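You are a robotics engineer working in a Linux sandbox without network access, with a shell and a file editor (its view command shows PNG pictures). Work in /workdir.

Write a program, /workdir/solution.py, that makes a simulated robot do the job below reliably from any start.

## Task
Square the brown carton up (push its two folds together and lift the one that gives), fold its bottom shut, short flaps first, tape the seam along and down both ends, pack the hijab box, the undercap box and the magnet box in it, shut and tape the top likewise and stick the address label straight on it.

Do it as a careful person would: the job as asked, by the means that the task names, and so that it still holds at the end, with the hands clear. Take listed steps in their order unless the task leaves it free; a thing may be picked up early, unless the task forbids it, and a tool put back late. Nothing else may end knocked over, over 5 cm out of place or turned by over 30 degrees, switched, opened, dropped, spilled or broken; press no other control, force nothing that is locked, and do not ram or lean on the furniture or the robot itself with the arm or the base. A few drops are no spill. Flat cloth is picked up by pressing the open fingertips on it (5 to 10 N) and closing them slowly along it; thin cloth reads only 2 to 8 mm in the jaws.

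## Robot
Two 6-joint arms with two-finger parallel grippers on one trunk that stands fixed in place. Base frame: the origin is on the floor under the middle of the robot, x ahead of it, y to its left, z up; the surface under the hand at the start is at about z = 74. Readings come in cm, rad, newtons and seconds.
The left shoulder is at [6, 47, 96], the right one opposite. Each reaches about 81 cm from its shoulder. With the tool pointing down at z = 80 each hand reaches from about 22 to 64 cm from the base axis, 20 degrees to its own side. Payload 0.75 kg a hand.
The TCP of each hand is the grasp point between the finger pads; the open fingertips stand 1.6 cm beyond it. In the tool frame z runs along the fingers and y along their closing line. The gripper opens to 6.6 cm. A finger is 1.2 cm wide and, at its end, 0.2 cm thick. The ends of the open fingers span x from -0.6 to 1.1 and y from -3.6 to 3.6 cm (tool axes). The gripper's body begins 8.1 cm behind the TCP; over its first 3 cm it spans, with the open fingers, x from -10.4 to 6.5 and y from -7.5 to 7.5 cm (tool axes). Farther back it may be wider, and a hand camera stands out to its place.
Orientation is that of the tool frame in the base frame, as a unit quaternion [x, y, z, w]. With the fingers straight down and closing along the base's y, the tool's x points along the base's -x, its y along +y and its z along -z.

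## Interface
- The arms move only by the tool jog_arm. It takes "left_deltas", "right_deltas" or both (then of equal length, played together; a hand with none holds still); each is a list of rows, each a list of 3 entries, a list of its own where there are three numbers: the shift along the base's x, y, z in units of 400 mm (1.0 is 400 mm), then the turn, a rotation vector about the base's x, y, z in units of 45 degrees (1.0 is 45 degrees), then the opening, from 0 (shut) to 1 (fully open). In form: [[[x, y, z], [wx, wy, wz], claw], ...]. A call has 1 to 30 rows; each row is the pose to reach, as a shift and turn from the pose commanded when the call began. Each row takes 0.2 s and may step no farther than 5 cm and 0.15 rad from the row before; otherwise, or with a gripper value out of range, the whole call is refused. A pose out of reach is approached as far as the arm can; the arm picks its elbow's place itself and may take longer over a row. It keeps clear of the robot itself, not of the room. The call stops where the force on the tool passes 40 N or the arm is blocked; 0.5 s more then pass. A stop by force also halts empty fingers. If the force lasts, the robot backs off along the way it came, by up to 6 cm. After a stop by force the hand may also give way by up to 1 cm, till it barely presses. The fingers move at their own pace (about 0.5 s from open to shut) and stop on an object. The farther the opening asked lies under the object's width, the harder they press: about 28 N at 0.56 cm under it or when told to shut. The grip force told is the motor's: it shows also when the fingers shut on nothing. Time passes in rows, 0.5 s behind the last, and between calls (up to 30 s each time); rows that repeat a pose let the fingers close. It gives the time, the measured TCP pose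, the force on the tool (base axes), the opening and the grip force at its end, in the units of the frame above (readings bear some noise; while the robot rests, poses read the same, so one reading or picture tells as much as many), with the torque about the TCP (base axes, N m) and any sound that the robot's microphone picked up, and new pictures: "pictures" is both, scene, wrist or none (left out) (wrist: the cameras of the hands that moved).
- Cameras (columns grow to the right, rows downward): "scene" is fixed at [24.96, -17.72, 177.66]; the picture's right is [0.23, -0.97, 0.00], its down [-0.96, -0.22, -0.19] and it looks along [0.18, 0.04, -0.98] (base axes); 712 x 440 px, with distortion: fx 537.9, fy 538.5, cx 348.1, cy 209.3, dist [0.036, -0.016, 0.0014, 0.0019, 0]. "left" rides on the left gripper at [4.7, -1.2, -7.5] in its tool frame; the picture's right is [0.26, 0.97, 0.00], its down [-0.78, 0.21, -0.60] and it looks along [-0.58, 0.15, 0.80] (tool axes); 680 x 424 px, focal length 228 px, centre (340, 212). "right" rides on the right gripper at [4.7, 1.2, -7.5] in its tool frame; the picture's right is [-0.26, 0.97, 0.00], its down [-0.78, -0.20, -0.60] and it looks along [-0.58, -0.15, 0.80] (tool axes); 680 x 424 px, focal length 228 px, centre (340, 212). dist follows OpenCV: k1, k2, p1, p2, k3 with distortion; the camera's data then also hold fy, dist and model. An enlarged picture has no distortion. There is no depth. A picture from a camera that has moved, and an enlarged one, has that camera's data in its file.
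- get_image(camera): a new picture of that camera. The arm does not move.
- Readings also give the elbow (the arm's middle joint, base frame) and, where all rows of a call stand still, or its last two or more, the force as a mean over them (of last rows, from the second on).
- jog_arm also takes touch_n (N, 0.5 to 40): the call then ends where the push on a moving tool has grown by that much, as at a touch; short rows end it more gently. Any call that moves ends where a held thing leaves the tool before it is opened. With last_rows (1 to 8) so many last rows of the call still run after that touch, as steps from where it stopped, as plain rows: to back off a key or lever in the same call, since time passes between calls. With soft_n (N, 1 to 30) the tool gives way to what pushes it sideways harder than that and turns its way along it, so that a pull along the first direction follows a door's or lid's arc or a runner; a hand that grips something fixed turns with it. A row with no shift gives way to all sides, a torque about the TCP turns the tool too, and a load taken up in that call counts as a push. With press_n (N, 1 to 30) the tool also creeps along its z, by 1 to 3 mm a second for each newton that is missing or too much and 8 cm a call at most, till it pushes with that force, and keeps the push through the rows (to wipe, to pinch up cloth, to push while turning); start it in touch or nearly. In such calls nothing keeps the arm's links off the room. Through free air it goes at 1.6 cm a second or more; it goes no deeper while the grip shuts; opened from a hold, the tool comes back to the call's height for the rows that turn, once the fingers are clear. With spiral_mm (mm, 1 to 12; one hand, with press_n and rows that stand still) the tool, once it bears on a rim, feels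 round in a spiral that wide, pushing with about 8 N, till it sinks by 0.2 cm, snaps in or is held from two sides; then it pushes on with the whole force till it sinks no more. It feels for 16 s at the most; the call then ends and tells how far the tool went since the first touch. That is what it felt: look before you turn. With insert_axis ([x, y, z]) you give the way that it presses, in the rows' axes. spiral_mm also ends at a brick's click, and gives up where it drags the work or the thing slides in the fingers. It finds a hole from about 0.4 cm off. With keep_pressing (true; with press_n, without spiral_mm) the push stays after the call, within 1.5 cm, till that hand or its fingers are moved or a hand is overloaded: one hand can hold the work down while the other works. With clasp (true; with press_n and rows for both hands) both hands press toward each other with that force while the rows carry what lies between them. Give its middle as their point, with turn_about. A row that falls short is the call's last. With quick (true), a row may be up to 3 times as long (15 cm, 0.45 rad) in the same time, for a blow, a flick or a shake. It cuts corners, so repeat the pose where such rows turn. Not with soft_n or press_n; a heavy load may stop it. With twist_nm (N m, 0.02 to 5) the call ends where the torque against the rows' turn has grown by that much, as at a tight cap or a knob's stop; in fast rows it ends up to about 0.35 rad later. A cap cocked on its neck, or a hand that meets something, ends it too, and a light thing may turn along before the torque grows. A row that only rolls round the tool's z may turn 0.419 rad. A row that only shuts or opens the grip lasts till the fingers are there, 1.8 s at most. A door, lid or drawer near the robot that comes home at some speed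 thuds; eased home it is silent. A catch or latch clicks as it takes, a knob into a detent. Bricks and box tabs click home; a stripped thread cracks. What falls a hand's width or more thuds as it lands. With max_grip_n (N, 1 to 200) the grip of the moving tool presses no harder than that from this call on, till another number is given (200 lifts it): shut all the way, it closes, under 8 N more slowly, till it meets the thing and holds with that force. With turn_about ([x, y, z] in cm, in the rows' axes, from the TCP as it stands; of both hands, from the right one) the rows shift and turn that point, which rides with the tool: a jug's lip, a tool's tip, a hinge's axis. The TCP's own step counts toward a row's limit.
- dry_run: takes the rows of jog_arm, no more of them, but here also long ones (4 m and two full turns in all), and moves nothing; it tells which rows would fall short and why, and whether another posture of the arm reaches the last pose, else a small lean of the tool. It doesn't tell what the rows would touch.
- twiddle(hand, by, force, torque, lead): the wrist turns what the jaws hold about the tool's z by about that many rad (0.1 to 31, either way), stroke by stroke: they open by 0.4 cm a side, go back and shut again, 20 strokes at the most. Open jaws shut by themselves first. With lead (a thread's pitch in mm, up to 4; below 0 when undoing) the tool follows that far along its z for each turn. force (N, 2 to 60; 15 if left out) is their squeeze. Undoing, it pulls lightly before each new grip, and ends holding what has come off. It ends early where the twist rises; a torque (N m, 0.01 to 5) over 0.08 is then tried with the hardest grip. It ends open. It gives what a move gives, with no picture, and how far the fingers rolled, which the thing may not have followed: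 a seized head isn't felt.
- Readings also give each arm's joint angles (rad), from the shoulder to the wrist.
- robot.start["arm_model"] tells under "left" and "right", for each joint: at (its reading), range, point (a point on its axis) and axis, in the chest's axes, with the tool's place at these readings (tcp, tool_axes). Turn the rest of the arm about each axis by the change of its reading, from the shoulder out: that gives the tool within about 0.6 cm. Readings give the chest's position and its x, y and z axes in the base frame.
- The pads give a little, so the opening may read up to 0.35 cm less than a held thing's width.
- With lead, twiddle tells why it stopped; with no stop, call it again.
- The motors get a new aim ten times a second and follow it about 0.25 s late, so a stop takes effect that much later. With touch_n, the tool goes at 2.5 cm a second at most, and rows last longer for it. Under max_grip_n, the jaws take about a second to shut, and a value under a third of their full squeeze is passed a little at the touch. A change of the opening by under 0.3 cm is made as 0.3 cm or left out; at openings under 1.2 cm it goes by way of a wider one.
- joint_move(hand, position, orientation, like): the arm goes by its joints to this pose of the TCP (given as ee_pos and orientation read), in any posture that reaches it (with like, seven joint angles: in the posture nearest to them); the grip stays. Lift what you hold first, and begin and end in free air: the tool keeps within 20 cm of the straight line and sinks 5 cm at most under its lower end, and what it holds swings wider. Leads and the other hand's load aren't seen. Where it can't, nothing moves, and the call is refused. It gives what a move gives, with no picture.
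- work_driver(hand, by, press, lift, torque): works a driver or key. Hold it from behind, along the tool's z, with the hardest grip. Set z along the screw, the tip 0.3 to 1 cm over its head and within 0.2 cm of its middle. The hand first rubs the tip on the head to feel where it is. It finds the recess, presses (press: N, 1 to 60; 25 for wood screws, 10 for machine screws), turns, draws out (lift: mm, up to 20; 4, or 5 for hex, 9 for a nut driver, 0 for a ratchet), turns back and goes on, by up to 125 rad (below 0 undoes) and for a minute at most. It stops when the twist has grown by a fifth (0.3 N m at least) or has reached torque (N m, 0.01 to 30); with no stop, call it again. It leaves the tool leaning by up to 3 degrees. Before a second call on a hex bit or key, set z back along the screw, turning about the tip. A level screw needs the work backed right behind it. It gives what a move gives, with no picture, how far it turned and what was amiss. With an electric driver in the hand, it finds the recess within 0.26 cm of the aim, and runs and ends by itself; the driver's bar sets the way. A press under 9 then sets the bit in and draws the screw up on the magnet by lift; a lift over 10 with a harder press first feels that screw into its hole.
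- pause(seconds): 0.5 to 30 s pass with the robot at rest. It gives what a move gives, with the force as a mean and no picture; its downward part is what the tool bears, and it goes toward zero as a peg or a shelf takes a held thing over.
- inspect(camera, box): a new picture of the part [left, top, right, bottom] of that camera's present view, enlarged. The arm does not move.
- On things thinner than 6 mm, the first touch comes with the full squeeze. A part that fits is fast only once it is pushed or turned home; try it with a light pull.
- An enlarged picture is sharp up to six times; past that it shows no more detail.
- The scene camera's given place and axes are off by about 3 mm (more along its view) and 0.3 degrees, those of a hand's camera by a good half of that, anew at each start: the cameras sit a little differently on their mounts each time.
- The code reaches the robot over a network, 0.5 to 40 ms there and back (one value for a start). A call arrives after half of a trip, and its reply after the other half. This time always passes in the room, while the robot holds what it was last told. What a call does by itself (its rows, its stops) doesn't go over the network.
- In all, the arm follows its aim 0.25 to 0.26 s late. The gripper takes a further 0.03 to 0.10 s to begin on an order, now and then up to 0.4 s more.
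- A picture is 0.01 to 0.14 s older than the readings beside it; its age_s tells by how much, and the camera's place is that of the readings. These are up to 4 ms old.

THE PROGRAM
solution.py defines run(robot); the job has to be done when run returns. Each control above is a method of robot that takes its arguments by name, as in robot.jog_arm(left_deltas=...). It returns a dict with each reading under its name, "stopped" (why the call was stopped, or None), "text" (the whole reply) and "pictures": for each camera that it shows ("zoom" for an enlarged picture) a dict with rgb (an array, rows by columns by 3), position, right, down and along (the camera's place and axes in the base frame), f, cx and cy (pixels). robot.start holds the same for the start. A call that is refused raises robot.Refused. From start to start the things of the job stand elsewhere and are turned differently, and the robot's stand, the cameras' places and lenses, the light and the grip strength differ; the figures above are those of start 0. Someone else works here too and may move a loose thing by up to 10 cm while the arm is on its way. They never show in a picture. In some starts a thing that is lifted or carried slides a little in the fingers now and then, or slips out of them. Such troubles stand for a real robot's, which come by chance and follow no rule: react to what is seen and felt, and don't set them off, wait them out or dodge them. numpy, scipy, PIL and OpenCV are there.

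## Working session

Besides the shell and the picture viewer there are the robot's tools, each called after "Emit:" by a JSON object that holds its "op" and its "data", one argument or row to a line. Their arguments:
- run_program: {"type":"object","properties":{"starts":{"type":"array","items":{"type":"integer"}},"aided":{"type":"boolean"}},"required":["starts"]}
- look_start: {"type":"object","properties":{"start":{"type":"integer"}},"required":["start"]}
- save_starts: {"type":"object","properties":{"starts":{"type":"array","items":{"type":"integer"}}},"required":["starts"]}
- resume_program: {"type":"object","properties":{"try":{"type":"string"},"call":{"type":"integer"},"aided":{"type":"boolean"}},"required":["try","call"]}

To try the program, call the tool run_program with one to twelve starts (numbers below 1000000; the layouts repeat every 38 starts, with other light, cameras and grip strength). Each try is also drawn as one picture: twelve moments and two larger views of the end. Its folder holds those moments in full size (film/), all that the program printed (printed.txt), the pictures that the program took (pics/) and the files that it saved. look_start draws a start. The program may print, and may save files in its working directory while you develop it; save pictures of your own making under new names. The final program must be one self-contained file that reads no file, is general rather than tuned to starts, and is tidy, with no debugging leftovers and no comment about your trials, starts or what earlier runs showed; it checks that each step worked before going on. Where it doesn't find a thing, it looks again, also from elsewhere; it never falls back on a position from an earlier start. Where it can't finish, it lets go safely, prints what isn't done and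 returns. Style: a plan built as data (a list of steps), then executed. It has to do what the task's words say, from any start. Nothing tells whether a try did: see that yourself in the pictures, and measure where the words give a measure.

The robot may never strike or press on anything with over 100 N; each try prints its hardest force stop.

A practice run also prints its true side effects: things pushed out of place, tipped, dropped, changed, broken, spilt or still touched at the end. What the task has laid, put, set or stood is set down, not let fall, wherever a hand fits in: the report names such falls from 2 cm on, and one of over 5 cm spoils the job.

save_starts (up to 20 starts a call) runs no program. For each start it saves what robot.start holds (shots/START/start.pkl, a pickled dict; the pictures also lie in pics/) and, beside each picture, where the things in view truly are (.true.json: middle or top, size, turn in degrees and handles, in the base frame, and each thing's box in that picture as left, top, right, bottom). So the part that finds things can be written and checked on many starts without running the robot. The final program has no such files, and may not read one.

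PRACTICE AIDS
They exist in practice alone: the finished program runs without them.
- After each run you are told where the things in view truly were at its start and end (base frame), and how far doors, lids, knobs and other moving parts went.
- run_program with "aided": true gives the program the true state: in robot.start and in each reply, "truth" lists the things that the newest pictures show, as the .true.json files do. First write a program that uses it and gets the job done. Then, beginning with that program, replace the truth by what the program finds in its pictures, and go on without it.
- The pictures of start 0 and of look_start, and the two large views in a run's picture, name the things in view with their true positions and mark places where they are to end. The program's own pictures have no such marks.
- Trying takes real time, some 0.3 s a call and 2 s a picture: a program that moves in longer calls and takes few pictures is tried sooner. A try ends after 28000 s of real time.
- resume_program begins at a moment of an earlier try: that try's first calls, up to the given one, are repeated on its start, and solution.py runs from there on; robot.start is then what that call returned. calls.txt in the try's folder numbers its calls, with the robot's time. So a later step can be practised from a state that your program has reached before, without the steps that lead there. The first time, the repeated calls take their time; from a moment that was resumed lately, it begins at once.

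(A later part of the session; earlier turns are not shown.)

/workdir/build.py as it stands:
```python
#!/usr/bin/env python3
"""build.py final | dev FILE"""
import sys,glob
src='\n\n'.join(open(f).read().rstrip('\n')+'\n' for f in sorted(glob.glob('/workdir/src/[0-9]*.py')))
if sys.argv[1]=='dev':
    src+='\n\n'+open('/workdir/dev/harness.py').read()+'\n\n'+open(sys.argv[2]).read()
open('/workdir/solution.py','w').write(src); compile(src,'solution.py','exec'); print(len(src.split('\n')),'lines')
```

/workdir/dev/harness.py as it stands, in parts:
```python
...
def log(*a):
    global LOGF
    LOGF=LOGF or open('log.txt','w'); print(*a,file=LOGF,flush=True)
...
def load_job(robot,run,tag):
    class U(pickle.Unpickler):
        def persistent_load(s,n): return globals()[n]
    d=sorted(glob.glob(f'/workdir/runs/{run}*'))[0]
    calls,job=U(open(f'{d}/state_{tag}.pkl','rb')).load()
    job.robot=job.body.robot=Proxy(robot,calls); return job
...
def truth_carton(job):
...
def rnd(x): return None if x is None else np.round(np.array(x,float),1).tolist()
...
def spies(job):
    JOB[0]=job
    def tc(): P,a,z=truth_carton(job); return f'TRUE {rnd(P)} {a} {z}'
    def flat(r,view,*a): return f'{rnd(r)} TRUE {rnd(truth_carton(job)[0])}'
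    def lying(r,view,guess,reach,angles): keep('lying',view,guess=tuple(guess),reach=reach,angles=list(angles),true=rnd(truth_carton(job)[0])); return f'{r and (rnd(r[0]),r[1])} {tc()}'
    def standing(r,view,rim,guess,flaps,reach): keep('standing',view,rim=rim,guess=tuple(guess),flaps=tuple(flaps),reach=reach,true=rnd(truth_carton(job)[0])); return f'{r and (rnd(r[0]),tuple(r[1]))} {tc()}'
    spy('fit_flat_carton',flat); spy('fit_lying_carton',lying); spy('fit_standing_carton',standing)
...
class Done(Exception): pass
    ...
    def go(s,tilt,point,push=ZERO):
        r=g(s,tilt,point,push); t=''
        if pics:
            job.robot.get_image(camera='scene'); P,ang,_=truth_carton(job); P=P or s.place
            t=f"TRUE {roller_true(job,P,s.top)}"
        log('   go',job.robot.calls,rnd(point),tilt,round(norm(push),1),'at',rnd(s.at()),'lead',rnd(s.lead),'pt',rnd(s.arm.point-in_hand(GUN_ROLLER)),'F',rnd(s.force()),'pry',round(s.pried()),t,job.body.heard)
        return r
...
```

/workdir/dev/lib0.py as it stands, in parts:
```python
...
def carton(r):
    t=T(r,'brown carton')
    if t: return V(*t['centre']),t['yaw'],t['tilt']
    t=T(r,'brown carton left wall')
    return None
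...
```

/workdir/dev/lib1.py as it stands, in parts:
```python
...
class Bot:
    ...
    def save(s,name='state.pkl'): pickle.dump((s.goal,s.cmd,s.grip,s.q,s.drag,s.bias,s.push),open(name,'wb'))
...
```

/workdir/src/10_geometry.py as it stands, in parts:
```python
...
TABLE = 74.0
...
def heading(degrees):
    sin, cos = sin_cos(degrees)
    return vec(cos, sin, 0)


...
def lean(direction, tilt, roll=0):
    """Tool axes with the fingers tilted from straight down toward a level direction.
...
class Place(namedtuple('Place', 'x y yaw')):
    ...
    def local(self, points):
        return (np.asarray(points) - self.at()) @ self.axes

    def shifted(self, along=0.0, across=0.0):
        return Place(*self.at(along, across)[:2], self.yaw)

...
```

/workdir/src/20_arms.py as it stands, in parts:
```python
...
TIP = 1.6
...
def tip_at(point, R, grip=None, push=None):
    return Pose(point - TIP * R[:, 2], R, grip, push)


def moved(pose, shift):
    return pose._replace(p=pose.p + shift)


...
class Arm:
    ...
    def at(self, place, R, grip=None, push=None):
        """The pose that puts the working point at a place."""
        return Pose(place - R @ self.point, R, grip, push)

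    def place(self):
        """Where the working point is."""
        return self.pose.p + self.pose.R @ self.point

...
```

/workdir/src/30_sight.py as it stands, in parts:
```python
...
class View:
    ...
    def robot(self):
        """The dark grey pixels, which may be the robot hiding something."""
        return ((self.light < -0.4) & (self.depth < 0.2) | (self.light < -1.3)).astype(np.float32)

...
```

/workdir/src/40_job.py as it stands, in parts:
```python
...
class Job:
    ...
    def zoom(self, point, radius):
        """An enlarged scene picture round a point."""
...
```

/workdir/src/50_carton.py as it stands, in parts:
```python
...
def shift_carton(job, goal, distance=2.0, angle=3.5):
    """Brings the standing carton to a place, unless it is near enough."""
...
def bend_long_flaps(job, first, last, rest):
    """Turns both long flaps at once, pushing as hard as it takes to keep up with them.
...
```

Emit:
{"op": "resume_program", "data": {
  "try": "103_start2",
  "call": 213,
  "aided": true
}}

```text
start 2: the program ran to its end; ended at 443 s after 15 calls; force stops 0; side effects: none; picture: runs/111_start2/film.png
truly, at the start (base frame, cm): brown carton middle [36.6, -14.4, 74.2], turned -84.0 degrees; hijab box middle [52.5, 5.6, 75.9], turned 5.0 degrees; brown carton inside top [32.1, -14.9, 81.8], turned -84.0 degrees; undercap box middle [34.7, 27.3, 75.7], turned 76.0 degrees; magnet box middle [38.0, 14.2, 75.3], turned 115.0 degrees; address label middle [53.0, 20.3, 81.5], turned -111.0 degrees; brown carton left wall middle [36.2, -10.9, 74.8], turned to 2.0 degrees (shut 90.0, open 0.0); brown carton left bottom flap middle [27.8, -11.8, 74.8], turned to 0.0 degrees (shut 90.0, open 0.0); brown carton front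 bottom flap middle [27.7, -15.3, 74.2], turned to 0.0 degrees (shut 90.0, open 0.0); brown carton left top flap middle [44.7, -10.0, 74.8], turned to 0.0 degrees (shut 90.0, open 0.0); brown carton front top flap middle [45.4, -13.5, 74.2], turned to 0.0 degrees (shut 90.0, open 0.0); brown carton back wall middle [38.1, -29.3, 75.1], turned to 178.0 degrees (shut 90.0, open 0.0); brown carton back bottom flap middle [29.3, -30.2, 75.1], turned to 0.0 degrees (shut 90.0, open 0.0); brown carton back top flap middle [47.0, -28.4, 75.1], turned to 0.0 degrees (shut 90.0, open 0.0); label feeder middle [55.4, 19.3, 77.7], turned -111.0 degrees; rung bracket middle [32.5, 35.5, 76.1], turned -94.0 degrees
truly, at the end (base frame, cm): brown carton middle [26.3, -12.2, 86.6], turned -53.0 degrees; hijab box middle [30.2, 26.4, 75.9], turned 89.0 degrees; brown carton inside top [32.4, -7.6, 91.1], turned -53.0 degrees; undercap box middle [42.2, 29.0, 75.7], turned -166.0 degrees; magnet box middle [41.1, 20.8, 75.3], turned 164.0 degrees; address label middle [53.0, 20.3, 81.5], turned -111.0 degrees; brown carton front bottom flap middle [28.0, -10.9, 94.8], turned to 35.3 degrees (shut 90.0, open 0.0); brown carton back bottom flap middle [38.9, -3.5, 95.5], turned to 0.7 degrees (shut 90.0, open 0.0); brown carton right bottom flap middle [37.2, -13.7, 91.2], turned to 92.5 degrees (shut 90.0, open 0.0); brown carton left bottom flap middle [28.1, -2.0, 91.1], turned to 93.2 degrees (shut 90.0, open 0.0); brown carton back wall middle [39.0, -3.5, 86.6], turned to 92.6 degrees (shut 90.0, open 0.0); brown carton right wall middle [39.3, -16.8, 86.6], turned to 87.4 degrees (shut 90.0, open 0.0); brown carton left wall middle [25.9, 1.1, 86.6], turned to 87.4 degrees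 (shut 90.0, open 0.0); brown carton back top flap middle [38.9, -3.5, 77.8], turned to 0.6 degrees (shut 90.0, open 0.0); brown carton front top flap middle [26.3, -12.1, 77.8], turned to 1.0 degrees (shut 90.0, open 0.0); brown carton left top flap middle [25.9, 1.1, 78.2], turned to -0.0 degrees (shut 90.0, open 0.0)
truly, parts that move: brown carton left wall turns from 90 (shut) to 0 (open) degrees: 2 at the start, 2 to 88.1 on the way, 87.4 at the end; brown carton left bottom flap turns from 90 (shut) to 0 (open) degrees: 0 at the start, 0 to 93.4 on the way, 93.2 at the end; brown carton front bottom flap turns from 90 (shut) to 0 (open) degrees: 0 at the start, -1.4 to 66.4 on the way, 35.3 at the end; brown carton left top flap turns from 90 (shut) to 0 (open) degrees: 0 at the start, 0 to 0 on the way, -0 at the end; brown carton front top flap turns from 90 (shut) to 0 (open) degrees: 0 at the start, 0 to 3.7 on the way, 1 at the end; brown carton back wall turns from 90 (shut) to 0 (open) degrees: 178 at the start, 91.9 to 178 on the way, 92.6 at the end; brown carton back bottom flap turns from 90 (shut) to 0 (open) degrees: 0 at the start, -1.4 to 13.7 on the way, 0.7 at the end; brown carton back top flap turns from 90 (shut) to 0 (open) degrees: 0 at the start, -1.4 to 1.2 on the way, 0.6 at the end
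```

```bash
cd /workdir && ./lg 111 400
```

```text
/workdir/runs/111_start2
   stand ([38 -3.7 -54.3] (0 90 0 85 0)) TRUE [37.3 -3.7 -53] {fbf: -1 rbf: 93 rw: 88 lw: 88} (86.6 90)
F5 w10 down 224 L [1.2 1.8 18.6] R [0.9 -2.4 17.1] [31.6 -8.4 -54] {bbf: 1 fbf: 54} (86.6 90)
   back 226 L [1.4 6.7 22.6] R [0.1 -6.3 23] [32.3 -7.7 -53] {fbf: 35 bbf: 1} (86.6 90)
```

```bash
cd /workdir && cat > dev/r5.py <<'EOF'
def run(robot):
    job=load_job(robot,'103_start2','s5'); spies(job); body=job.body
    shift_carton(job, job.standing, 3, 5)
    def show(tag):
        job.robot.get_image(camera='scene'); P,a,z=truth_carton(job)
        log(tag,job.robot.calls,'L',rnd(job.carton.local(job.left.place())),rnd(job.left.goal.push),'R',rnd(job.carton.local(job.right.place())),rnd(P),{k:v for k,v in a.items() if k in('bbf','fbf')},z); return z,a
    w=body.wait
    body.wait=lambda t:(w(t),show('down'))
    global confirm_carton,lifted
    confirm_carton=lambda job:None
    l0=lifted
    lifted=lambda wp,h:l0(wp,min(h,1.5))
    first=0
    for k in range(12):
        if k: body.travel=lambda *a:None
        bend_long_flaps(job,first,90,20); first=35
        z,a=show('   back')
        if a.get('bbf',50)<40 or a.get('fbf',50)<40 or (z and z[1]<86):
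            job.robot.inspect(camera='left',box=[270,100,430,200]); job.zoom(job.carton.at(up=20),10); return
        job.carton=truth_carton(job)[0].shifted(*(np.random.default_rng(k).normal(0,0.4,2)))
EOF
python build.py dev dev/r5.py
```

```text
2667 lines
```

Emit:
{"op": "resume_program", "data": {
  "try": "103_start2",
  "call": 213,
  "aided": true
}}

```text
start 2: the program ran to its end; ended at 446 s after 19 calls; force stops 0; side effects: swap carton back bottom is still touched; swap carton back is still touched; picture: runs/112_start2/film.png
truly, at the start (base frame, cm): brown carton middle [36.6, -14.4, 74.2], turned -84.0 degrees; hijab box middle [52.5, 5.6, 75.9], turned 5.0 degrees; brown carton inside top [32.1, -14.9, 81.8], turned -84.0 degrees; undercap box middle [34.7, 27.3, 75.7], turned 76.0 degrees; magnet box middle [38.0, 14.2, 75.3], turned 115.0 degrees; address label middle [53.0, 20.3, 81.5], turned -111.0 degrees; brown carton left wall middle [36.2, -10.9, 74.8], turned to 2.0 degrees (shut 90.0, open 0.0); brown carton left bottom flap middle [27.8, -11.8, 74.8], turned to 0.0 degrees (shut 90.0, open 0.0); brown carton front bottom flap middle [27.7, -15.3, 74.2], turned to 0.0 degrees (shut 90.0, open 0.0); brown carton left top flap middle [44.7, -10.0, 74.8], turned to 0.0 degrees (shut 90.0, open 0.0); brown carton front top flap middle [45.4, -13.5, 74.2], turned to 0.0 degrees (shut 90.0, open 0.0); brown carton back wall middle [38.1, -29.3, 75.1], turned to 178.0 degrees (shut 90.0, open 0.0); brown carton back bottom flap middle [29.3, -30.2, 75.1], turned to 0.0 degrees (shut 90.0, open 0.0); brown carton back top flap middle [47.0, -28.4, 75.1], turned to 0.0 degrees (shut 90.0, open 0.0); label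 feeder middle [55.4, 19.3, 77.7], turned -111.0 degrees; rung bracket middle [32.5, 35.5, 76.1], turned -94.0 degrees
truly, at the end (base frame, cm): brown carton middle [41.6, -1.0, 83.6], turned -53.0 degrees; hijab box middle [30.2, 26.4, 75.9], turned 89.0 degrees; brown carton inside top [43.4, 0.6, 92.1], turned -53.0 degrees; undercap box middle [42.2, 29.0, 75.7], turned -166.0 degrees; magnet box middle [41.1, 20.8, 75.3], turned 164.0 degrees; address label middle [53.0, 20.3, 81.5], turned -111.0 degrees; brown carton back bottom flap middle [44.7, 0.9, 97.9], turned to 46.4 degrees (shut 90.0, open 0.0); brown carton back wall middle [50.6, 5.3, 94.3], turned to 92.2 degrees (shut 90.0, open 0.0); brown carton right bottom flap middle [48.1, -5.5, 92.3], turned to 92.4 degrees (shut 90.0, open 0.0); brown carton front bottom flap middle [39.2, -2.7, 91.0], turned to 52.7 degrees (shut 90.0, open 0.0); brown carton left bottom flap middle [39.1, 6.2, 91.9], turned to 93.0 degrees (shut 90.0, open 0.0); brown carton right wall middle [52.8, -6.8, 89.1], turned to 87.8 degrees (shut 90.0, open 0.0); brown carton left wall middle [39.4, 11.1, 88.8], turned to 87.8 degrees (shut 90.0, open 0.0); brown carton back top flap middle [55.6, 8.9, 87.9], turned to 1.3 degrees (shut 90.0, open 0.0); brown carton left top flap middle [44.2, 14.6, 82.7], turned to -0.0 degrees (shut 90.0, open 0.0); brown carton front top flap middle [46.6, 2.7, 77.2], turned to -0.8 degrees (shut 90.0, open 0.0)
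truly, parts that move: brown carton left wall turns from 90 (shut) to 0 (open) degrees: 2 at the start, 2 to 88.5 on the way, 87.8 at the end; brown carton left bottom flap turns from 90 (shut) to 0 (open) degrees: 0 at the start, 0 to 93.4 on the way, 93 at the end; brown carton front bottom flap turns from 90 (shut) to 0 (open) degrees: 0 at the start, -1.4 to 90.4 on the way, 52.7 at the end; brown carton left top flap turns from 90 (shut) to 0 (open) degrees: 0 at the start, 0 to 0 on the way, -0 at the end; brown carton front top flap turns from 90 (shut) to 0 (open) degrees: 0 at the start, -1.9 to 1 on the way, -0.8 at the end; brown carton back wall turns from 90 (shut) to 0 (open) degrees: 178 at the start, 91.5 to 178 on the way, 92.2 at the end; brown carton back bottom flap turns from 90 (shut) to 0 (open) degrees: 0 at the start, -1.4 to 90.4 on the way, 46.4 at the end; brown carton back top flap turns from 90 (shut) to 0 (open) degrees: 0 at the start, 0 to 3.2 on the way, 1.3 at the end
```

```bash
cd /workdir && ./lg 112 400
```

```text
/workdir/runs/112_start2
   stand ([38 -3.7 -54.3] (0 90 0 85 0)) TRUE [37.3 -3.7 -53] {fbf: -1 rbf: 93 rw: 88 lw: 88} (86.6 90)
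down 228 L [1.2 3 18] [-0 -0 -5] R [-0.1 -2.2 17.9] [37.5 -3.5 -53] {bbf: 90 fbf: 90} (86.6 90)
   back 230 L [1.4 7.4 24.2] [0 0 0] R [0.1 -7.2 24.9] [35.6 -5.5 -53] {bbf: 46 fbf: 53} (83.6 46)
```

```bash
cd /workdir && cat > dev/r5.py <<'EOF'
def run(robot):
    job=load_job(robot,'103_start2','s5'); spies(job); body=job.body
    shift_carton(job, job.standing, 3, 5); P0=job.carton
    def show(tag):
        job.robot.get_image(camera='scene'); P,a,z=truth_carton(job)
        log(tag,job.robot.calls,'L',rnd(job.carton.local(job.left.place())),job.left.opening,rnd(job.left.goal.push),'R',rnd(job.carton.local(job.right.place())),rnd(P),{k:v for k,v in a.items() if k in('bbf','fbf')},z); return z,a
    w=body.wait
    body.wait=lambda t:(w(t),show('down'))
    global confirm_carton,lifted,on_long_flaps
    confirm_carton=lambda job:None
    l0=lifted; o0=on_long_flaps; G=[0]
    on_long_flaps=lambda *a:{k:p._replace(grip=G[0]) for k,p in o0(*a).items()}
    lifted=lambda wp,h:l0(wp,min(h,1.5))
    first=0
    for k,G[0] in enumerate([0.1]*5+[0]*5):
        if k: body.travel=lambda *a:None
        bend_long_flaps(job,first,90,20); first=35
        z,a=show('   back')
        if a.get('bbf',50)<40 or a.get('fbf',50)<40 or (z and z[1]<86):
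            job.robot.inspect(camera='left',box=[270,100,430,200]); job.zoom(job.carton.at(up=20),10); return
        job.carton=P0.shifted(*(np.random.default_rng(k).normal(0,0.2,2)))
EOF
python build.py dev dev/r5.py
```

```text
2668 lines
```

Emit:
{"op": "resume_program", "data": {
  "try": "103_start2",
  "call": 213,
  "aided": true
}}

```text
start 2: the program ran to its end; ended at 446 s after 19 calls; force stops 0; side effects: swap carton back bottom is still touched; picture: runs/113_start2/film.png
truly, at the start (base frame, cm): brown carton middle [36.6, -14.4, 74.2], turned -84.0 degrees; hijab box middle [52.5, 5.6, 75.9], turned 5.0 degrees; brown carton inside top [32.1, -14.9, 81.8], turned -84.0 degrees; undercap box middle [34.7, 27.3, 75.7], turned 76.0 degrees; magnet box middle [38.0, 14.2, 75.3], turned 115.0 degrees; address label middle [53.0, 20.3, 81.5], turned -111.0 degrees; brown carton left wall middle [36.2, -10.9, 74.8], turned to 2.0 degrees (shut 90.0, open 0.0); brown carton left bottom flap middle [27.8, -11.8, 74.8], turned to 0.0 degrees (shut 90.0, open 0.0); brown carton front bottom flap middle [27.7, -15.3, 74.2], turned to 0.0 degrees (shut 90.0, open 0.0); brown carton left top flap middle [44.7, -10.0, 74.8], turned to 0.0 degrees (shut 90.0, open 0.0); brown carton front top flap middle [45.4, -13.5, 74.2], turned to 0.0 degrees (shut 90.0, open 0.0); brown carton back wall middle [38.1, -29.3, 75.1], turned to 178.0 degrees (shut 90.0, open 0.0); brown carton back bottom flap middle [29.3, -30.2, 75.1], turned to 0.0 degrees (shut 90.0, open 0.0); brown carton back top flap middle [47.0, -28.4, 75.1], turned to 0.0 degrees (shut 90.0, open 0.0); label feeder middle [55.4, 19.3, 77.7], turned -111.0 degrees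; rung bracket middle [32.5, 35.5, 76.1], turned -94.0 degrees
truly, at the end (base frame, cm): brown carton middle [41.4, -0.8, 83.4], turned -54.0 degrees; hijab box middle [30.2, 26.4, 75.9], turned 89.0 degrees; brown carton inside top [43.4, 0.5, 91.9], turned -54.0 degrees; undercap box middle [42.2, 29.0, 75.7], turned -166.0 degrees; magnet box middle [41.1, 20.8, 75.3], turned 164.0 degrees; address label middle [53.0, 20.3, 81.5], turned -111.0 degrees; brown carton back bottom flap middle [44.6, 0.9, 97.6], turned to 47.2 degrees (shut 90.0, open 0.0); brown carton back wall middle [50.6, 5.3, 94.1], turned to 91.4 degrees (shut 90.0, open 0.0); brown carton right bottom flap middle [47.8, -5.6, 92.0], turned to 92.5 degrees (shut 90.0, open 0.0); brown carton front bottom flap middle [39.0, -2.6, 90.8], turned to 52.7 degrees (shut 90.0, open 0.0); brown carton left bottom flap middle [39.1, 6.3, 91.9], turned to 93.1 degrees (shut 90.0, open 0.0); brown carton right wall middle [52.6, -6.8, 88.7], turned to 88.6 degrees (shut 90.0, open 0.0); brown carton left wall middle [39.4, 11.3, 88.8], turned to 88.6 degrees (shut 90.0, open 0.0); brown carton back top flap middle [55.5, 8.9, 87.7], turned to 1.3 degrees (shut 90.0, open 0.0); brown carton left top flap middle [44.2, 14.8, 82.8], turned to -0.0 degrees (shut 90.0, open 0.0); brown carton front top flap middle [46.4, 2.8, 77.0], turned to -0.9 degrees (shut 90.0, open 0.0)
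truly, parts that move: brown carton left wall turns from 90 (shut) to 0 (open) degrees: 2 at the start, 2 to 89.1 on the way, 88.6 at the end; brown carton left bottom flap turns from 90 (shut) to 0 (open) degrees: 0 at the start, 0 to 93.4 on the way, 93.1 at the end; brown carton front bottom flap turns from 90 (shut) to 0 (open) degrees: 0 at the start, -1.4 to 90.5 on the way, 52.7 at the end; brown carton left top flap turns from 90 (shut) to 0 (open) degrees: 0 at the start, 0 to 0 on the way, -0 at the end; brown carton front top flap turns from 90 (shut) to 0 (open) degrees: 0 at the start, -2.2 to 0.9 on the way, -0.9 at the end; brown carton back wall turns from 90 (shut) to 0 (open) degrees: 178 at the start, 90.9 to 178 on the way, 91.4 at the end; brown carton back bottom flap turns from 90 (shut) to 0 (open) degrees: 0 at the start, -1.4 to 90.5 on the way, 47.2 at the end; brown carton back top flap turns from 90 (shut) to 0 (open) degrees: 0 at the start, 0 to 3.6 on the way, 1.3 at the end
```

```bash
cd /workdir && ./lg 113 400
```

```text
/workdir/runs/113_start2
   stand ([38 -3.7 -54.3] (0 90 0 85 0)) TRUE [37.3 -3.7 -53] {fbf: -1 rbf: 93 rw: 88 lw: 88} (86.6 90)
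down 228 L [1.2 3.2 18.3] 0.56 [-0 -0 -5.4] R [-0.1 -2.1 18.1] [37.7 -3.4 -54] {bbf: 90 fbf: 90} (86.6 90)
   back 230 L [1.4 7.4 24.3] 0.69 [0 0 0] R [0.2 -7.2 24.9] [35.3 -5.2 -54] {bbf: 47 fbf: 53} (83.4 46)
```

```bash
cd /workdir && cat > dev/r5.py <<'EOF'
def run(robot):
    job=load_job(robot,'103_start2','s5'); spies(job); body=job.body
    shift_carton(job, job.standing, 3, 5); P0=job.carton; L,R=job.left,job.right
    def show():
        job.robot.get_image(camera='scene'); P,a,z=truth_carton(job)
        return f"{a.get('bbf')}/{a.get('fbf')} tilt {z and z[1]} {rnd(P)}"
    def stop(t): raise Done
    w=body.wait; body.wait=stop
    try: bend_long_flaps(job,0,90,20)
    except Done: pass
    w(10)
    def pose(arm,angle,F=0,tilt=None,gap=0):
        p=on_long_flaps(job,angle,1,gap)[arm]; tip=p.p+TIP*p.R[:,2]
        if tilt is None: return p._replace(push=F*p.push)
        side=1 if arm is L else -1
        return tip_at(tip,lean(heading(P0.yaw+(-30 if side>0 else 115)),tilt,-90*side),0,F*p.push)
    def trial(arm,F,tilt):
        side=1 if arm is L else -1
        if F:
            body.go(arm,pose(arm,40,0,tilt),*[pose(arm,a,2.5,tilt) for a in(55,70,80,90)],pose(arm,90,F,tilt),speed=1.5); w(3)
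        a=show(); z=arm.place()[2]-TABLE
        body.go(arm,*[pose(arm,a,0,tilt) for a in np.linspace(90,30,6)],speed=1.5); b=show()
        top=pose(arm,30,0,tilt); body.go(arm,moved(top,3.5*Z-side*3*P0.n),speed=1.5); c=show()
        body.go(arm,moved(top,4*Z+side*2*P0.n),pose(arm,30,0,tilt,1),speed=1.5)
        log(arm.hand,F,tilt,f'z {z:.2f}',a,'|',b,'|',c)
    trial(L,0,None)
    for F,t in((5,46),(8,46),(12,46),(5,56),(8,56),(12,56),(5,35),(8,35),(12,35),(3,46)): trial(L,F,t)
    body.go(L,*[pose(L,a,2.5,56) for a in(55,70,80,90)],pose(L,90,6,56),speed=1.5)
    trial(R,0,None)
    for F,t in((5,35),(8,35),(12,35),(8,46),(12,46),(8,20),(12,20)): trial(R,F,t)
EOF
python build.py dev dev/r5.py
```

```text
2677 lines
```

Emit:
{"op": "resume_program", "data": {
  "try": "103_start2",
  "call": 213,
  "aided": true
}}

```text
start 2: the program ran to its end; ended at 659 s after 165 calls; force stops 0; side effects: swap carton back bottom is still touched; swap carton back is still touched; picture: runs/114_start2/film.png
truly, at the start (base frame, cm): brown carton middle [36.6, -14.4, 74.2], turned -84.0 degrees; hijab box middle [52.5, 5.6, 75.9], turned 5.0 degrees; brown carton inside top [32.1, -14.9, 81.8], turned -84.0 degrees; undercap box middle [34.7, 27.3, 75.7], turned 76.0 degrees; magnet box middle [38.0, 14.2, 75.3], turned 115.0 degrees; address label middle [53.0, 20.3, 81.5], turned -111.0 degrees; brown carton left wall middle [36.2, -10.9, 74.8], turned to 2.0 degrees (shut 90.0, open 0.0); brown carton left bottom flap middle [27.8, -11.8, 74.8], turned to 0.0 degrees (shut 90.0, open 0.0); brown carton front bottom flap middle [27.7, -15.3, 74.2], turned to 0.0 degrees (shut 90.0, open 0.0); brown carton left top flap middle [44.7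, -10.0, 74.8], turned to 0.0 degrees (shut 90.0, open 0.0); brown carton front top flap middle [45.4, -13.5, 74.2], turned to 0.0 degrees (shut 90.0, open 0.0); brown carton back wall middle [38.1, -29.3, 75.1], turned to 178.0 degrees (shut 90.0, open 0.0); brown carton back bottom flap middle [29.3, -30.2, 75.1], turned to 0.0 degrees (shut 90.0, open 0.0); brown carton back top flap middle [47.0, -28.4, 75.1], turned to 0.0 degrees (shut 90.0, open 0.0); label feeder middle [55.4, 19.3, 77.7], turned -111.0 degrees; rung bracket middle [32.5, 35.5, 76.1], turned -94.0 degrees
truly, at the end (base frame, cm): brown carton middle [31.2, -8.1, 86.6], turned -53.0 degrees; hijab box middle [30.2, 26.4, 75.9], turned 89.0 degrees; brown carton inside top [37.3, -3.4, 91.1], turned -53.0 degrees; undercap box middle [42.2, 29.0, 75.7], turned -166.0 degrees; magnet box middle [41.1, 20.8, 75.3], turned 164.0 degrees; address label middle [53.0, 20.3, 81.5], turned -111.0 degrees; brown carton back bottom flap middle [40.7, -1.5, 92.3], turned to 81.2 degrees (shut 90.0, open 0.0); brown carton front bottom flap middle [33.6, -6.2, 94.0], turned to 53.4 degrees (shut 90.0, open 0.0); brown carton right bottom flap middle [42.0, -9.4, 91.1], turned to 92.7 degrees (shut 90.0, open 0.0); brown carton back wall middle [43.7, 0.8, 86.6], turned to 92.2 degrees (shut 90.0, open 0.0); brown carton left bottom flap middle [32.9, 2.1, 91.1], turned to 93.3 degrees (shut 90.0, open 0.0); brown carton right wall middle [44.2, -12.5, 86.6], turned to 87.8 degrees (shut 90.0, open 0.0); brown carton left wall middle [30.7, 5.3, 86.6], turned to 87.8 degrees (shut 90.0, open 0.0); brown carton back top flap middle [43.7, 0.8, 77.8], turned to 0.4 degrees (shut 90.0, open 0.0); brown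 carton front top flap middle [31.2, -8.0, 77.8], turned to 1.1 degrees (shut 90.0, open 0.0); brown carton left top flap middle [30.7, 5.2, 78.1], turned to -0.0 degrees (shut 90.0, open 0.0)
truly, parts that move: brown carton left wall turns from 90 (shut) to 0 (open) degrees: 2 at the start, 2 to 88.9 on the way, 87.8 at the end; brown carton left bottom flap turns from 90 (shut) to 0 (open) degrees: 0 at the start, 0 to 96 on the way, 93.3 at the end; brown carton front bottom flap turns from 90 (shut) to 0 (open) degrees: 0 at the start, -1.4 to 90.6 on the way, 53.4 at the end; brown carton left top flap turns from 90 (shut) to 0 (open) degrees: 0 at the start, 0 to 0 on the way, -0 at the end; brown carton front top flap turns from 90 (shut) to 0 (open) degrees: 0 at the start, -1 to 2.1 on the way, 1.1 at the end; brown carton back wall turns from 90 (shut) to 0 (open) degrees: 178 at the start, 91.1 to 178 on the way, 92.2 at the end; brown carton back bottom flap turns from 90 (shut) to 0 (open) degrees: 0 at the start, -1.4 to 90.8 on the way, 81.2 at the end; brown carton back top flap turns from 90 (shut) to 0 (open) degrees: 0 at the start, -0.3 to 2.7 on the way, 0.4 at the end
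```

```bash
cd /workdir && ./lg 114 400
```

```text
/workdir/runs/114_start2
   stand ([38 -3.7 -54.3] (0 90 0 85 0)) TRUE [37.3 -3.7 -53] {fbf: -1 rbf: 93 rw: 88 lw: 88} (86.6 90)
   confirm [0 0.2 0] 0 0.64 0.64
left 0 None z 18.08 90/90 tilt 90 [37.4 -3.8 -54] | 53/90 tilt 90 [37.4 -3.8 -54] | 53/90 tilt 90 [37.4 -3.8 -54]
left 5 46 z 18.07 90/90 tilt 90 [37.4 -3.8 -54] | 53/90 tilt 90 [37.5 -3.8 -54] | 53/90 tilt 90 [37.5 -3.8 -54]
left 8 46 z 18.03 91/90 tilt 90 [37.5 -3.8 -54] | 53/90 tilt 90 [37.4 -3.7 -53] | 53/90 tilt 90 [37.4 -3.7 -53]
left 12 46 z 18.00 91/91 tilt 90 [37.4 -3.7 -53] | 54/91 tilt 90 [37.4 -3.7 -53] | 54/91 tilt 90 [37.4 -3.7 -53]
left 5 56 z 19.13 80/91 tilt 90 [37.4 -3.7 -53] | 54/91 tilt 90 [37.4 -3.7 -53] | 54/91 tilt 90 [37.4 -3.7 -53]
left 8 56 z 19.16 80/91 tilt 90 [37.4 -3.7 -53] | 54/91 tilt 90 [37.4 -3.7 -53] | 54/91 tilt 90 [37.4 -3.7 -53]
left 12 56 z 18.92 82/91 tilt 90 [37.4 -3.7 -53] | 54/91 tilt 90 [37.4 -3.7 -53] | 54/91 tilt 90 [37.4 -3.7 -53]
left 5 35 z 18.09 90/91 tilt 90 [37.4 -3.7 -53] | 54/91 tilt 90 [37.4 -3.7 -53] | 54/91 tilt 90 [37.4 -3.7 -53]
left 8 35 z 18.09 90/91 tilt 90 [37.4 -3.7 -53] | 54/91 tilt 90 [37.4 -3.7 -53] | 54/91 tilt 90 [37.4 -3.7 -53]
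left 12 35 z 18.04 91/91 tilt 90 [37.4 -3.7 -53] | 54/91 tilt 90 [37.4 -3.7 -53] | 54/91 tilt 90 [37.4 -3.7 -53]
left 3 46 z 18.11 90/91 tilt 90 [37.4 -3.7 -53] | 54/91 tilt 90 [37.4 -3.7 -53] | 54/91 tilt 90 [37.4 -3.7 -53]
right 0 None z 17.89 79/91 tilt 90 [37.4 -3.7 -53] | 80/53 tilt 90 [37.4 -3.7 -53] | 80/53 tilt 90 [37.4 -3.7 -53]
right 5 35 z 17.89 80/90 tilt 90 [37.3 -3.6 -53] | 80/53 tilt 90 [37.3 -3.6 -53] | 80/53 tilt 90 [37.3 -3.6 -53]
right 8 35 z 17.90 80/90 tilt 90 [37.3 -3.6 -53] | 81/53 tilt 90 [37.3 -3.6 -53] | 81/53 tilt 90 [37.3 -3.6 -53]
right 12 35 z 17.86 81/90 tilt 90 [37.3 -3.6 -53] | 81/53 tilt 90 [37.3 -3.6 -53] | 81/53 tilt 90 [37.3 -3.6 -53]
right 8 46 z 17.86 81/90 tilt 90 [37.3 -3.6 -53] | 81/53 tilt 90 [37.2 -3.6 -53] | 81/53 tilt 90 [37.2 -3.6 -53]
right 12 46 z 17.85 81/90 tilt 90 [37.1 -3.7 -53] | 81/53 tilt 90 [37.1 -3.7 -53] | 81/53 tilt 90 [37.1 -3.7 -53]
right 8 20 z 17.88 81/90 tilt 90 [37.2 -3.6 -53] | 81/53 tilt 90 [37.2 -3.6 -53] | 81/53 tilt 90 [37.2 -3.6 -53]
right 12 20 z 17.87 81/90 tilt 90 [37.2 -3.5 -53] | 81/53 tilt 90 [37.2 -3.6 -53] | 81/53 tilt 90 [37.2 -3.6 -53]
```

```bash
cd /workdir && for r in 104 105 106; do ./lg $r 220 | head -30; done; ./lg 103_start4 200 | sed -n '/>> 6/,$p' | head -30
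```

```text
/workdir/runs/104_start4
[3.4 -1.8 0.1] [-6 -0 -1]
>> tape_seam call 163 t=342
   stand ([37.3 -4.3 -57] (54 85 50 85 0)) TRUE [37.3 -4.4 -56] {fbf: 53 rbf: 88 rw: 90 lw: 90 lbf: 90} (86.6 90)
   gun 176 centre [2.7 -1.8 3.5] handle [-6.4 0.1 1.9] droop 10 open 2.16 tilt 2
   gun 179 centre [1.3 -1.6 4.5] handle [-5.7 0.2 -1.7] droop 42 open 2.16 tilt 34
   gun 182 centre [1.3 -1.6 4.4] handle [-5.6 0.3 -1.8] droop 42 open 2.16 tilt 34
   confirm [-0.1 -0 0] 0 0.63 0.63
   gun 186 centre [1.3 -1.6 4.5] handle [-5.7 0.3 -1.7] droop 42 open 2.16 tilt 34
   gun 189 centre [1.3 -1.6 4.5] handle [-5.7 0.3 -1.8] droop 42 open 2.16 tilt 34
   gun 192 centre [1.3 -1.6 4.5] handle [-5.7 0.3 -1.8] droop 42 open 2.16 tilt 34
   gun 195 centre [1.3 -1.6 4.5] handle [-5.7 0.3 -1.8] droop 42 open 2.16 tilt 34
   gun 198 centre [1.2 -2 4.9] handle [-6 -0.2 -1] droop 39 open 2.18 tilt 115
   gun 202 centre [1.8 -2.3 4.4] handle [-6.5 -0.4 0.1] droop 27 open 2.16 tilt 108
   gun 205 centre [2.1 -2.2 4.4] handle [-6.2 -0.4 0.2] droop 27 open 2.16 tilt 108
Traceback (most recent call last):
  File "solution.py" line 2551 in steps
    try: f(job)
         ~^^^^^
  File "solution.py" line 1939 in tape_seam
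    run_tape(job)
    ~~~~~~~~^^^^^
  File "solution.py" line 1897 in run_tape
    roller.sight()
    ~~~~~~~~~~~~^^
  File "solution.py" line 2651 in stop
    def stop(s): raise Done
                 ^^^^^^^^^^
<run_path>.Done

/workdir/runs/105_start4
>> take_gun call 163 t=342
[48.1 -45.8 83.6] [48.1 -45.6 83.8] [48.3 -45.4 83.8]
   gun 169 centre [2.8 -1.4 7.3] handle [-6.6 0.2 6.2] droop 7 open 5.94 tilt 0
[48.1 -45.8 83.6] [48 -45.8 83.5] [48.1 -45.6 83.5]
   gun 172 centre [3 -1.5 7] handle [-6.4 0.1 5.9] droop 7 open 5.94 tilt 0
[48.1 -45.8 76.6] [48 -45.9 76.7] [48.2 -45.5 76.7]
   gun 176 centre [3.8 -1.6 0.3] handle [-5.6 0.1 -0.9] droop 7 open 5.94 tilt 0
[48.1 -45.8 76.6] [47.9 -45.8 76.5] [48.1 -45.5 76.4]
   gun 179 centre [3.8 -1.6 0] handle [-5.5 0.1 -1.1] droop 7 open 5.94 tilt 0
[48.1 -45.8 76.6] [47.9 -45.9 76.5] [48.1 -45.6 76.4]
   gun 182 centre [3.8 -1.7 0] handle [-5.5 -0.1 -1.1] droop 7 open 2.18 tilt 0
[48.1 -45.8 80.6] [48.3 -45.6 80.5] [48.5 -45.3 80.5]
   gun 185 centre [3.8 -1.8 0.2] handle [-5.3 0.1 -1.4] droop 10 open 2.18 tilt 3
[42.1 -45.8 98.6] [42.4 -45.5 98.8] [42.6 -45.6 98.9]
   gun 188 centre [3.7 -1.6 0.2] handle [-5.4 0.2 -1.5] droop 10 open 2.18 tilt 2
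/workdir/runs/106_start4
   stand ([37.3 -4.3 -57] (54 85 50 85 0)) TRUE [37.3 -4.4 -56] {fbf: 53 rbf: 88 rw: 90 lw: 90 lbf: 90} (86.6 90)
165 [30.6 -51.3 106.6] [30.5 -51.1 107.5] 0 [-3.7 1 16.5]
167 [48.1 -45.8 90.6] [48.2 -45.6 91.3] 5.94 [-12.5 -0.4 20.8]
168 [48.1 -45.8 83.6] [48.2 -45.6 83.8] 5.94 [-14.3 -0.1 23.6]
169 [48.1 -45.8 83.6] [48.1 -45.7 83.5] 5.94 [-14.3 0 21.3]
171 [48.1 -45.8 76.6] [48.1 -45.8 76.7] 5.94 [-14.6 0.1 21.8]
172 [48.1 -45.8 76.6] [48.1 -45.8 76.5] 5.94 [-13.5 0.3 20.1]
173 [48.1 -45.8 76.6] [48.1 -45.9 76.5] 2.21 [-12.7 0.1 18.3]
174 [48.1 -45.8 80.6] [48.3 -45.7 80.4] 2.18 [15.7 1.8 -23.9]
175 [42.1 -45.8 98.6] [42.5 -45.6 98.7] 2.18 [-0.9 0.7 -7.2]
Place(x=np.float64(50.843636363636364) y=np.float64(-43.06472727272727) yaw=np.float64(17.63261052476358))
   gun 177 centre [3.7 -1.6 0.1] handle [-5.6 0.2 -1.4] droop 10 open 2.18 tilt 2
>> 6 tape the bottom call 163 t=342
   stand ([37.3 -4.3 -57] (54 85 50 85 0)) TRUE [37.3 -4.4 -56] {fbf: 53 rbf: 88 rw: 90 lw: 90 lbf: 90} (86.6 90)
   confirm [-0 -0 0] 0 0.64 0.64
   go 185 [15.5 0 1] -25 0 at [15.6 -0.1 1] lead [0 0 0] pt [0 0 0] F [0.1 0.3 1.1] pry 0  
   sight [0 0 0]
   go 187 [13.5 0 -5] -25 0 at [13.5 0 -5.1] lead [-0.1 0.1 -0] pt [0 0 0] F [-0.5 1.9 -0.2] pry 0  
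   go 188 [12.5 0 -5] -25 4.5 at [9.9 -0.5 -4.6] lead [0 0 0] pt [0 0 0] F [-0.1 0.3 0.6] pry 0  
   go 189 [12.5 0 -5] -25 4.5 at [9.9 -0.1 -4.7] lead [0 0.3 -0.2] pt [-0.3 -0.5 -0.1] F [-0.3 1 0.2] pry 0  
   !! call 190 stopped in row 1 (left hand): F40 heard: thud
XX call 190 Trouble(the arm stopped (stopped in row 1 (left hand): F40)) move:417 < go:421 < go:1818 < go:2591 < press:1845
   stand ([37 -3.8 -55.7] (54 85 50 85 0)) TRUE [36.9 -4 -56] {fbf: 53 rbf: 88 rw: 90 lw: 90 lbf: 90} (86.6 90)
XX call 207 Trouble(the tape gun is not to be seen) find:1107 < find_gun:1218 < take_gun:1743 < tape_seam:1938
   stand ([36.9 -3.8 -56] (54 85 50 85 0)) TRUE [36.9 -4 -56] {fbf: 53 rbf: 88 rw: 90 lw: 90 lbf: 90} (86.6 90)
XX call 222 Trouble(the tape gun is not to be seen) find:1107 < find_gun:1218 < take_gun:1743 < tape_seam:1938
   stand ([36.9 -3.8 -56] (54 85 50 85 0)) TRUE [36.9 -4 -56] {fbf: 53 rbf: 88 rw: 90 lw: 90 lbf: 90} (86.6 90)
XX call 237 Trouble(the tape gun is not to be seen) find:1107 < find_gun:1218 < take_gun:1743 < tape_seam:1938
END [tape the bottom] 473.7
```

```bash
cd /workdir && ls runs/106*/pics | tail; ./lg 103_start1 200 | sed -n '/>> 6/,$p' | head -90
```

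```text
198_zoom.json
198_zoom.png
200_scene.json
200_scene.png
204_right.json
204_right.png
210_scene.json
210_scene.png
211_right.json
211_right.png
>> 6 tape the bottom call 217 t=423
   stand ([38.3 -2.8 -54.2] (50 90 54 90 0)) TRUE [38.2 -3.2 -54] {fbf: 53 rbf: 88 rw: 91 lw: 91 lbf: 92} (86.6 90)
   confirm [-0.2 0.2 0] 1 0.72 0.72
   go 241 [15.5 0 1] -25 0 at [15.8 -0 0.9] lead [0 0 0] pt [0 0 0] F [-0.1 3.3 -0.5] pry 0  
   sight [-0.3 -0.5 0.6]
   go 243 [13.5 0 -5] -25 0 at [13.7 -0 -5] lead [-0.3 0 0.1] pt [-0.3 -0.5 0.6] F [0.3 -1.2 1.6] pry 0  
   go 244 [12.5 0 -5] -25 4.5 at [13.5 0.1 -5.4] lead [0 0.1 0] pt [-0.3 -0.5 0.6] F [4.5 1.2 0.4] pry 2  heard: rip
   go 245 [12.5 0 -3.2] -25 5.4 at [13.1 0.1 -3.8] lead [0 0 0.3] pt [-0 0.1 0.6] F [3 5.9 -3.4] pry 4  heard: rip
   go 246 [12.5 0 -1.7] -25 6.1 at [12.4 0.2 -1.8] lead [0 -0 0.6] pt [0.2 0.6 0.6] F [2.7 6 -2.8] pry 4  
   go 247 [12.8 0 2.4] -25 0 at [13.2 -0.1 3] lead [0 -0.1 0.7] pt [0.1 0.5 0.6] F [0.2 0.1 1.3] pry 0  
   go 248 [9.8 0 2.4] 5 0 at [10.7 -0.1 3.1] lead [0 -0.1 0.7] pt [0.1 0.5 0.6] F [-0.1 1.5 2] pry 0  
   go 249 [9.8 0 2.4] 5 0 at [10.1 -0.1 2.5] lead [-0.7 -0.1 0.2] pt [0.1 0.5 0.6] F [0.2 0.8 2.2] pry 0  
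   go 250 [9.8 0 1.2] 8 5.7 at [10.6 -0.3 1] lead [-1 -0 0] pt [0.1 0.5 0.6] F [0.3 -0.1 6.4] pry 2  heard: rip
   go 251 [6.5 0 1.2] 8 3.1 at [6.5 0.3 1.2] lead [-1.4 0.2 0] pt [-0.1 0.5 0.6] F [0.3 1.1 5.5] pry 0  heard: rip
   go 252 [3 0 1.2] 8 2.2 at [2.8 0.1 1.3] lead [-1.4 -0 0] pt [-0 0.5 0.6] F [-0.1 1 5.4] pry 0  heard: rip
   go 257 [0 0 1.2] 22 2 at [-0.5 -0.1 1.1] lead [-1.3 -0.1 0] pt [0 0.5 0.6] F [-0.4 0.9 2.8] pry 0  heard: rip
   go 258 [0 0 1.2] 22 3 at [-0.5 -0 1.2] lead [-1 0 0] pt [-0.1 0.4 0.6] F [-0.6 -0.8 5.6] pry 0  heard: rip
   go 259 [-3 0 1.2] 36 2 at [-3.2 -0 1] lead [-0.7 0 0] pt [-0.1 0.4 0.6] F [-0.8 1.3 2.2] pry 0  
   go 260 [-3 0 1.2] 36 3 at [-3 -0.1 1.2] lead [-0.6 0.1 0] pt [-0.3 0.3 0.6] F [-0.4 -0.5 4.4] pry 0  heard: rip
   go 261 [-6 0 1.2] 48 3.1 at [-6 -0.1 1.1] lead [-0.6 0.1 0] pt [-0.3 0.3 0.6] F [0.1 0.2 2.9] pry 0  
   go 262 [-6 0 1.2] 48 4.2 at [-5.9 -0.2 1.2] lead [-0.6 0.2 0] pt [-0.4 0.2 0.6] F [0.3 -1 4.6] pry 0  heard: rip
   go 263 [-8.3 0 1.2] 52 4.1 at [-8 -0.2 1.2] lead [-0.7 0.3 0] pt [-0.4 0.2 0.6] F [0.7 -1.2 4.4] pry 0  
   go 264 [-10 0 1.2] 52 4.2 at [-9.8 0.1 1.2] lead [-0.8 0.4 0] pt [-0.4 0.1 0.6] F [0.7 -0.8 4.4] pry 0  heard: rip
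   go 265 [-13.3 0 1.6] 52 0 at [-13.5 0.8 2.8] lead [-1 0.4 0] pt [-0.4 0.1 0.6] F [-1 1.2 1.8] pry 0  
   go 266 [-13.1 0 -2] 56 0 at [-13.5 0.7 -0.8] lead [-1 0.4 0] pt [-0.4 0.1 0.6] F [-1.1 1.1 1.7] pry 0  
   go 267 [-13.1 0 -2] 56 0 at [-13.4 0.2 -2.2] lead [-0.7 -0.2 -0.9] pt [-0.4 0.1 0.6] F [-1.2 0.8 1.9] pry 0  
   go 268 [-12.5 0 -2] 56 4.2 at [-13.4 0.3 -3.8] lead [0 -0.3 -0.8] pt [-0.4 0.1 0.6] F [-5.3 1 1.6] pry 8  heard: rip
   go 269 [-12.5 0 -2] 56 3.2 at [-13.2 0.4 -2.8] lead [0 -0.5 0.3] pt [0.1 -0.2 0.6] F [-3.2 1.5 1.2] pry 10  
   go 270 [-12.5 0 -3.3] 54 2 at [-8.7 -0.2 1.4] lead [0 -0.7 0.8] pt [0.6 -0.5 0.7] F [-1.2 0.9 1.8] pry 10  
   go 271 [-12.5 0 -3.3] 54 2 at [-13.3 0.1 -6.3] lead [0 -0.7 -2.1] pt [0.1 -0.2 0.6] F [-2.2 0.8 1.6] pry 10  
   go 272 [-12.5 0 -3.3] 54 2 at [-8.7 0 0.5] lead [0 -0.7 -0.3] pt [0.6 -0.5 0.7] F [-1.3 1.2 1.7] pry 10  
   go 273 [-12.5 0 -3.3] 54 2 at [-13.3 0.1 -6.8] lead [0 -0.7 -2.5] pt [0.1 -0.2 0.6] F [-2.4 1.6 1.4] pry 10  
   go 274 [-12.5 0 -3.3] 54 2 at [-12.6 0.2 -5.2] lead [0 -0.8 -0.4] pt [0.6 -0.5 0.7] F [-1.4 1.9 1.2] pry 10  
XX call 274 Trouble(the tape gun does not bear on the carton) press:1860 < run_tape:1913 < tape_seam:1939
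   !! call 276  heard: snap
   !! call 277 stopped in row 11 (right hand): F40 
XX call 277 Trouble(the arm stopped (stopped in row 11 (right hand): F40)) move:417 < _sweep:483 < travel:499 < reach:509 < put_gun_back:1767
   stand ([39.7 -2.2 -47.5] (36 90 54 90 0)) TRUE [39.5 -2.6 -47] {fbf: 90 rbf: 90 rw: 90 lw: 90 lbf: 92} (86.6 90)
XX call 281 Trouble(the right arm cannot reach that) travel:492 < move_carton:1528 < carry_carton:1550 < shift_carton:1585 < tape_seam:1937
   stand ([39.7 -2.2 -47.2] (36 90 54 90 0)) TRUE [39.5 -2.6 -47] {fbf: 90 rbf: 90 rw: 90 lw: 90 lbf: 92} (86.6 90)
XX call 294 Trouble(the right arm cannot reach that) travel:492 < move_carton:1528 < carry_carton:1550 < shift_carton:1585 < tape_seam:1937
   stand ([39.7 -2.1 -47.2] (36 90 54 90 0)) TRUE [39.5 -2.6 -47] {fbf: 90 rbf: 90 rw: 90 lw: 90 lbf: 92} (86.6 90)
XX call 295 Trouble(the right arm cannot reach that) travel:492 < move_carton:1528 < carry_carton:1550 < shift_carton:1585 < tape_seam:1937
END [tape the bottom] 546.8
```

```bash
cd /workdir && ls runs/104*/pics | grep png | tail -14; ls runs/105*/pics | grep png | tail -14; python - <<'EOF'
import glob
from PIL import Image
fs=[f for f in sorted(glob.glob('/workdir/runs/104*/pics/*right.png')) if int(f.split('/')[-1][:3])>197][:2]+[f for f in sorted(glob.glob('/workdir/runs/106*/pics/*right.png')) if int(f.split('/')[-1][:3])>197][:2]
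print(fs)
im=Image.new('RGB',(1360,848))
for i,f in enumerate(fs): im.paste(Image.open(f),((i%2)*680,(i//2)*424))
im.save('/workdir/v/a.png')
EOF
```

```text
218_scene.png
219_right.png
221_scene.png
222_right.png
224_scene.png
225_right.png
227_scene.png
228_right.png
230_scene.png
231_right.png
234_scene.png
235_right.png
237_scene.png
238_right.png
203_right.png
205_scene.png
206_right.png
207_right.png
209_scene.png
210_right.png
212_scene.png
213_right.png
215_scene.png
216_right.png
218_scene.png
219_right.png
221_scene.png
222_right.png
['/workdir/runs/104_start4/pics/203_right.png', '/workdir/runs/104_start4/pics/209_right.png', '/workdir/runs/106_start4/pics/204_right.png', '/workdir/runs/106_start4/pics/211_right.png']
```

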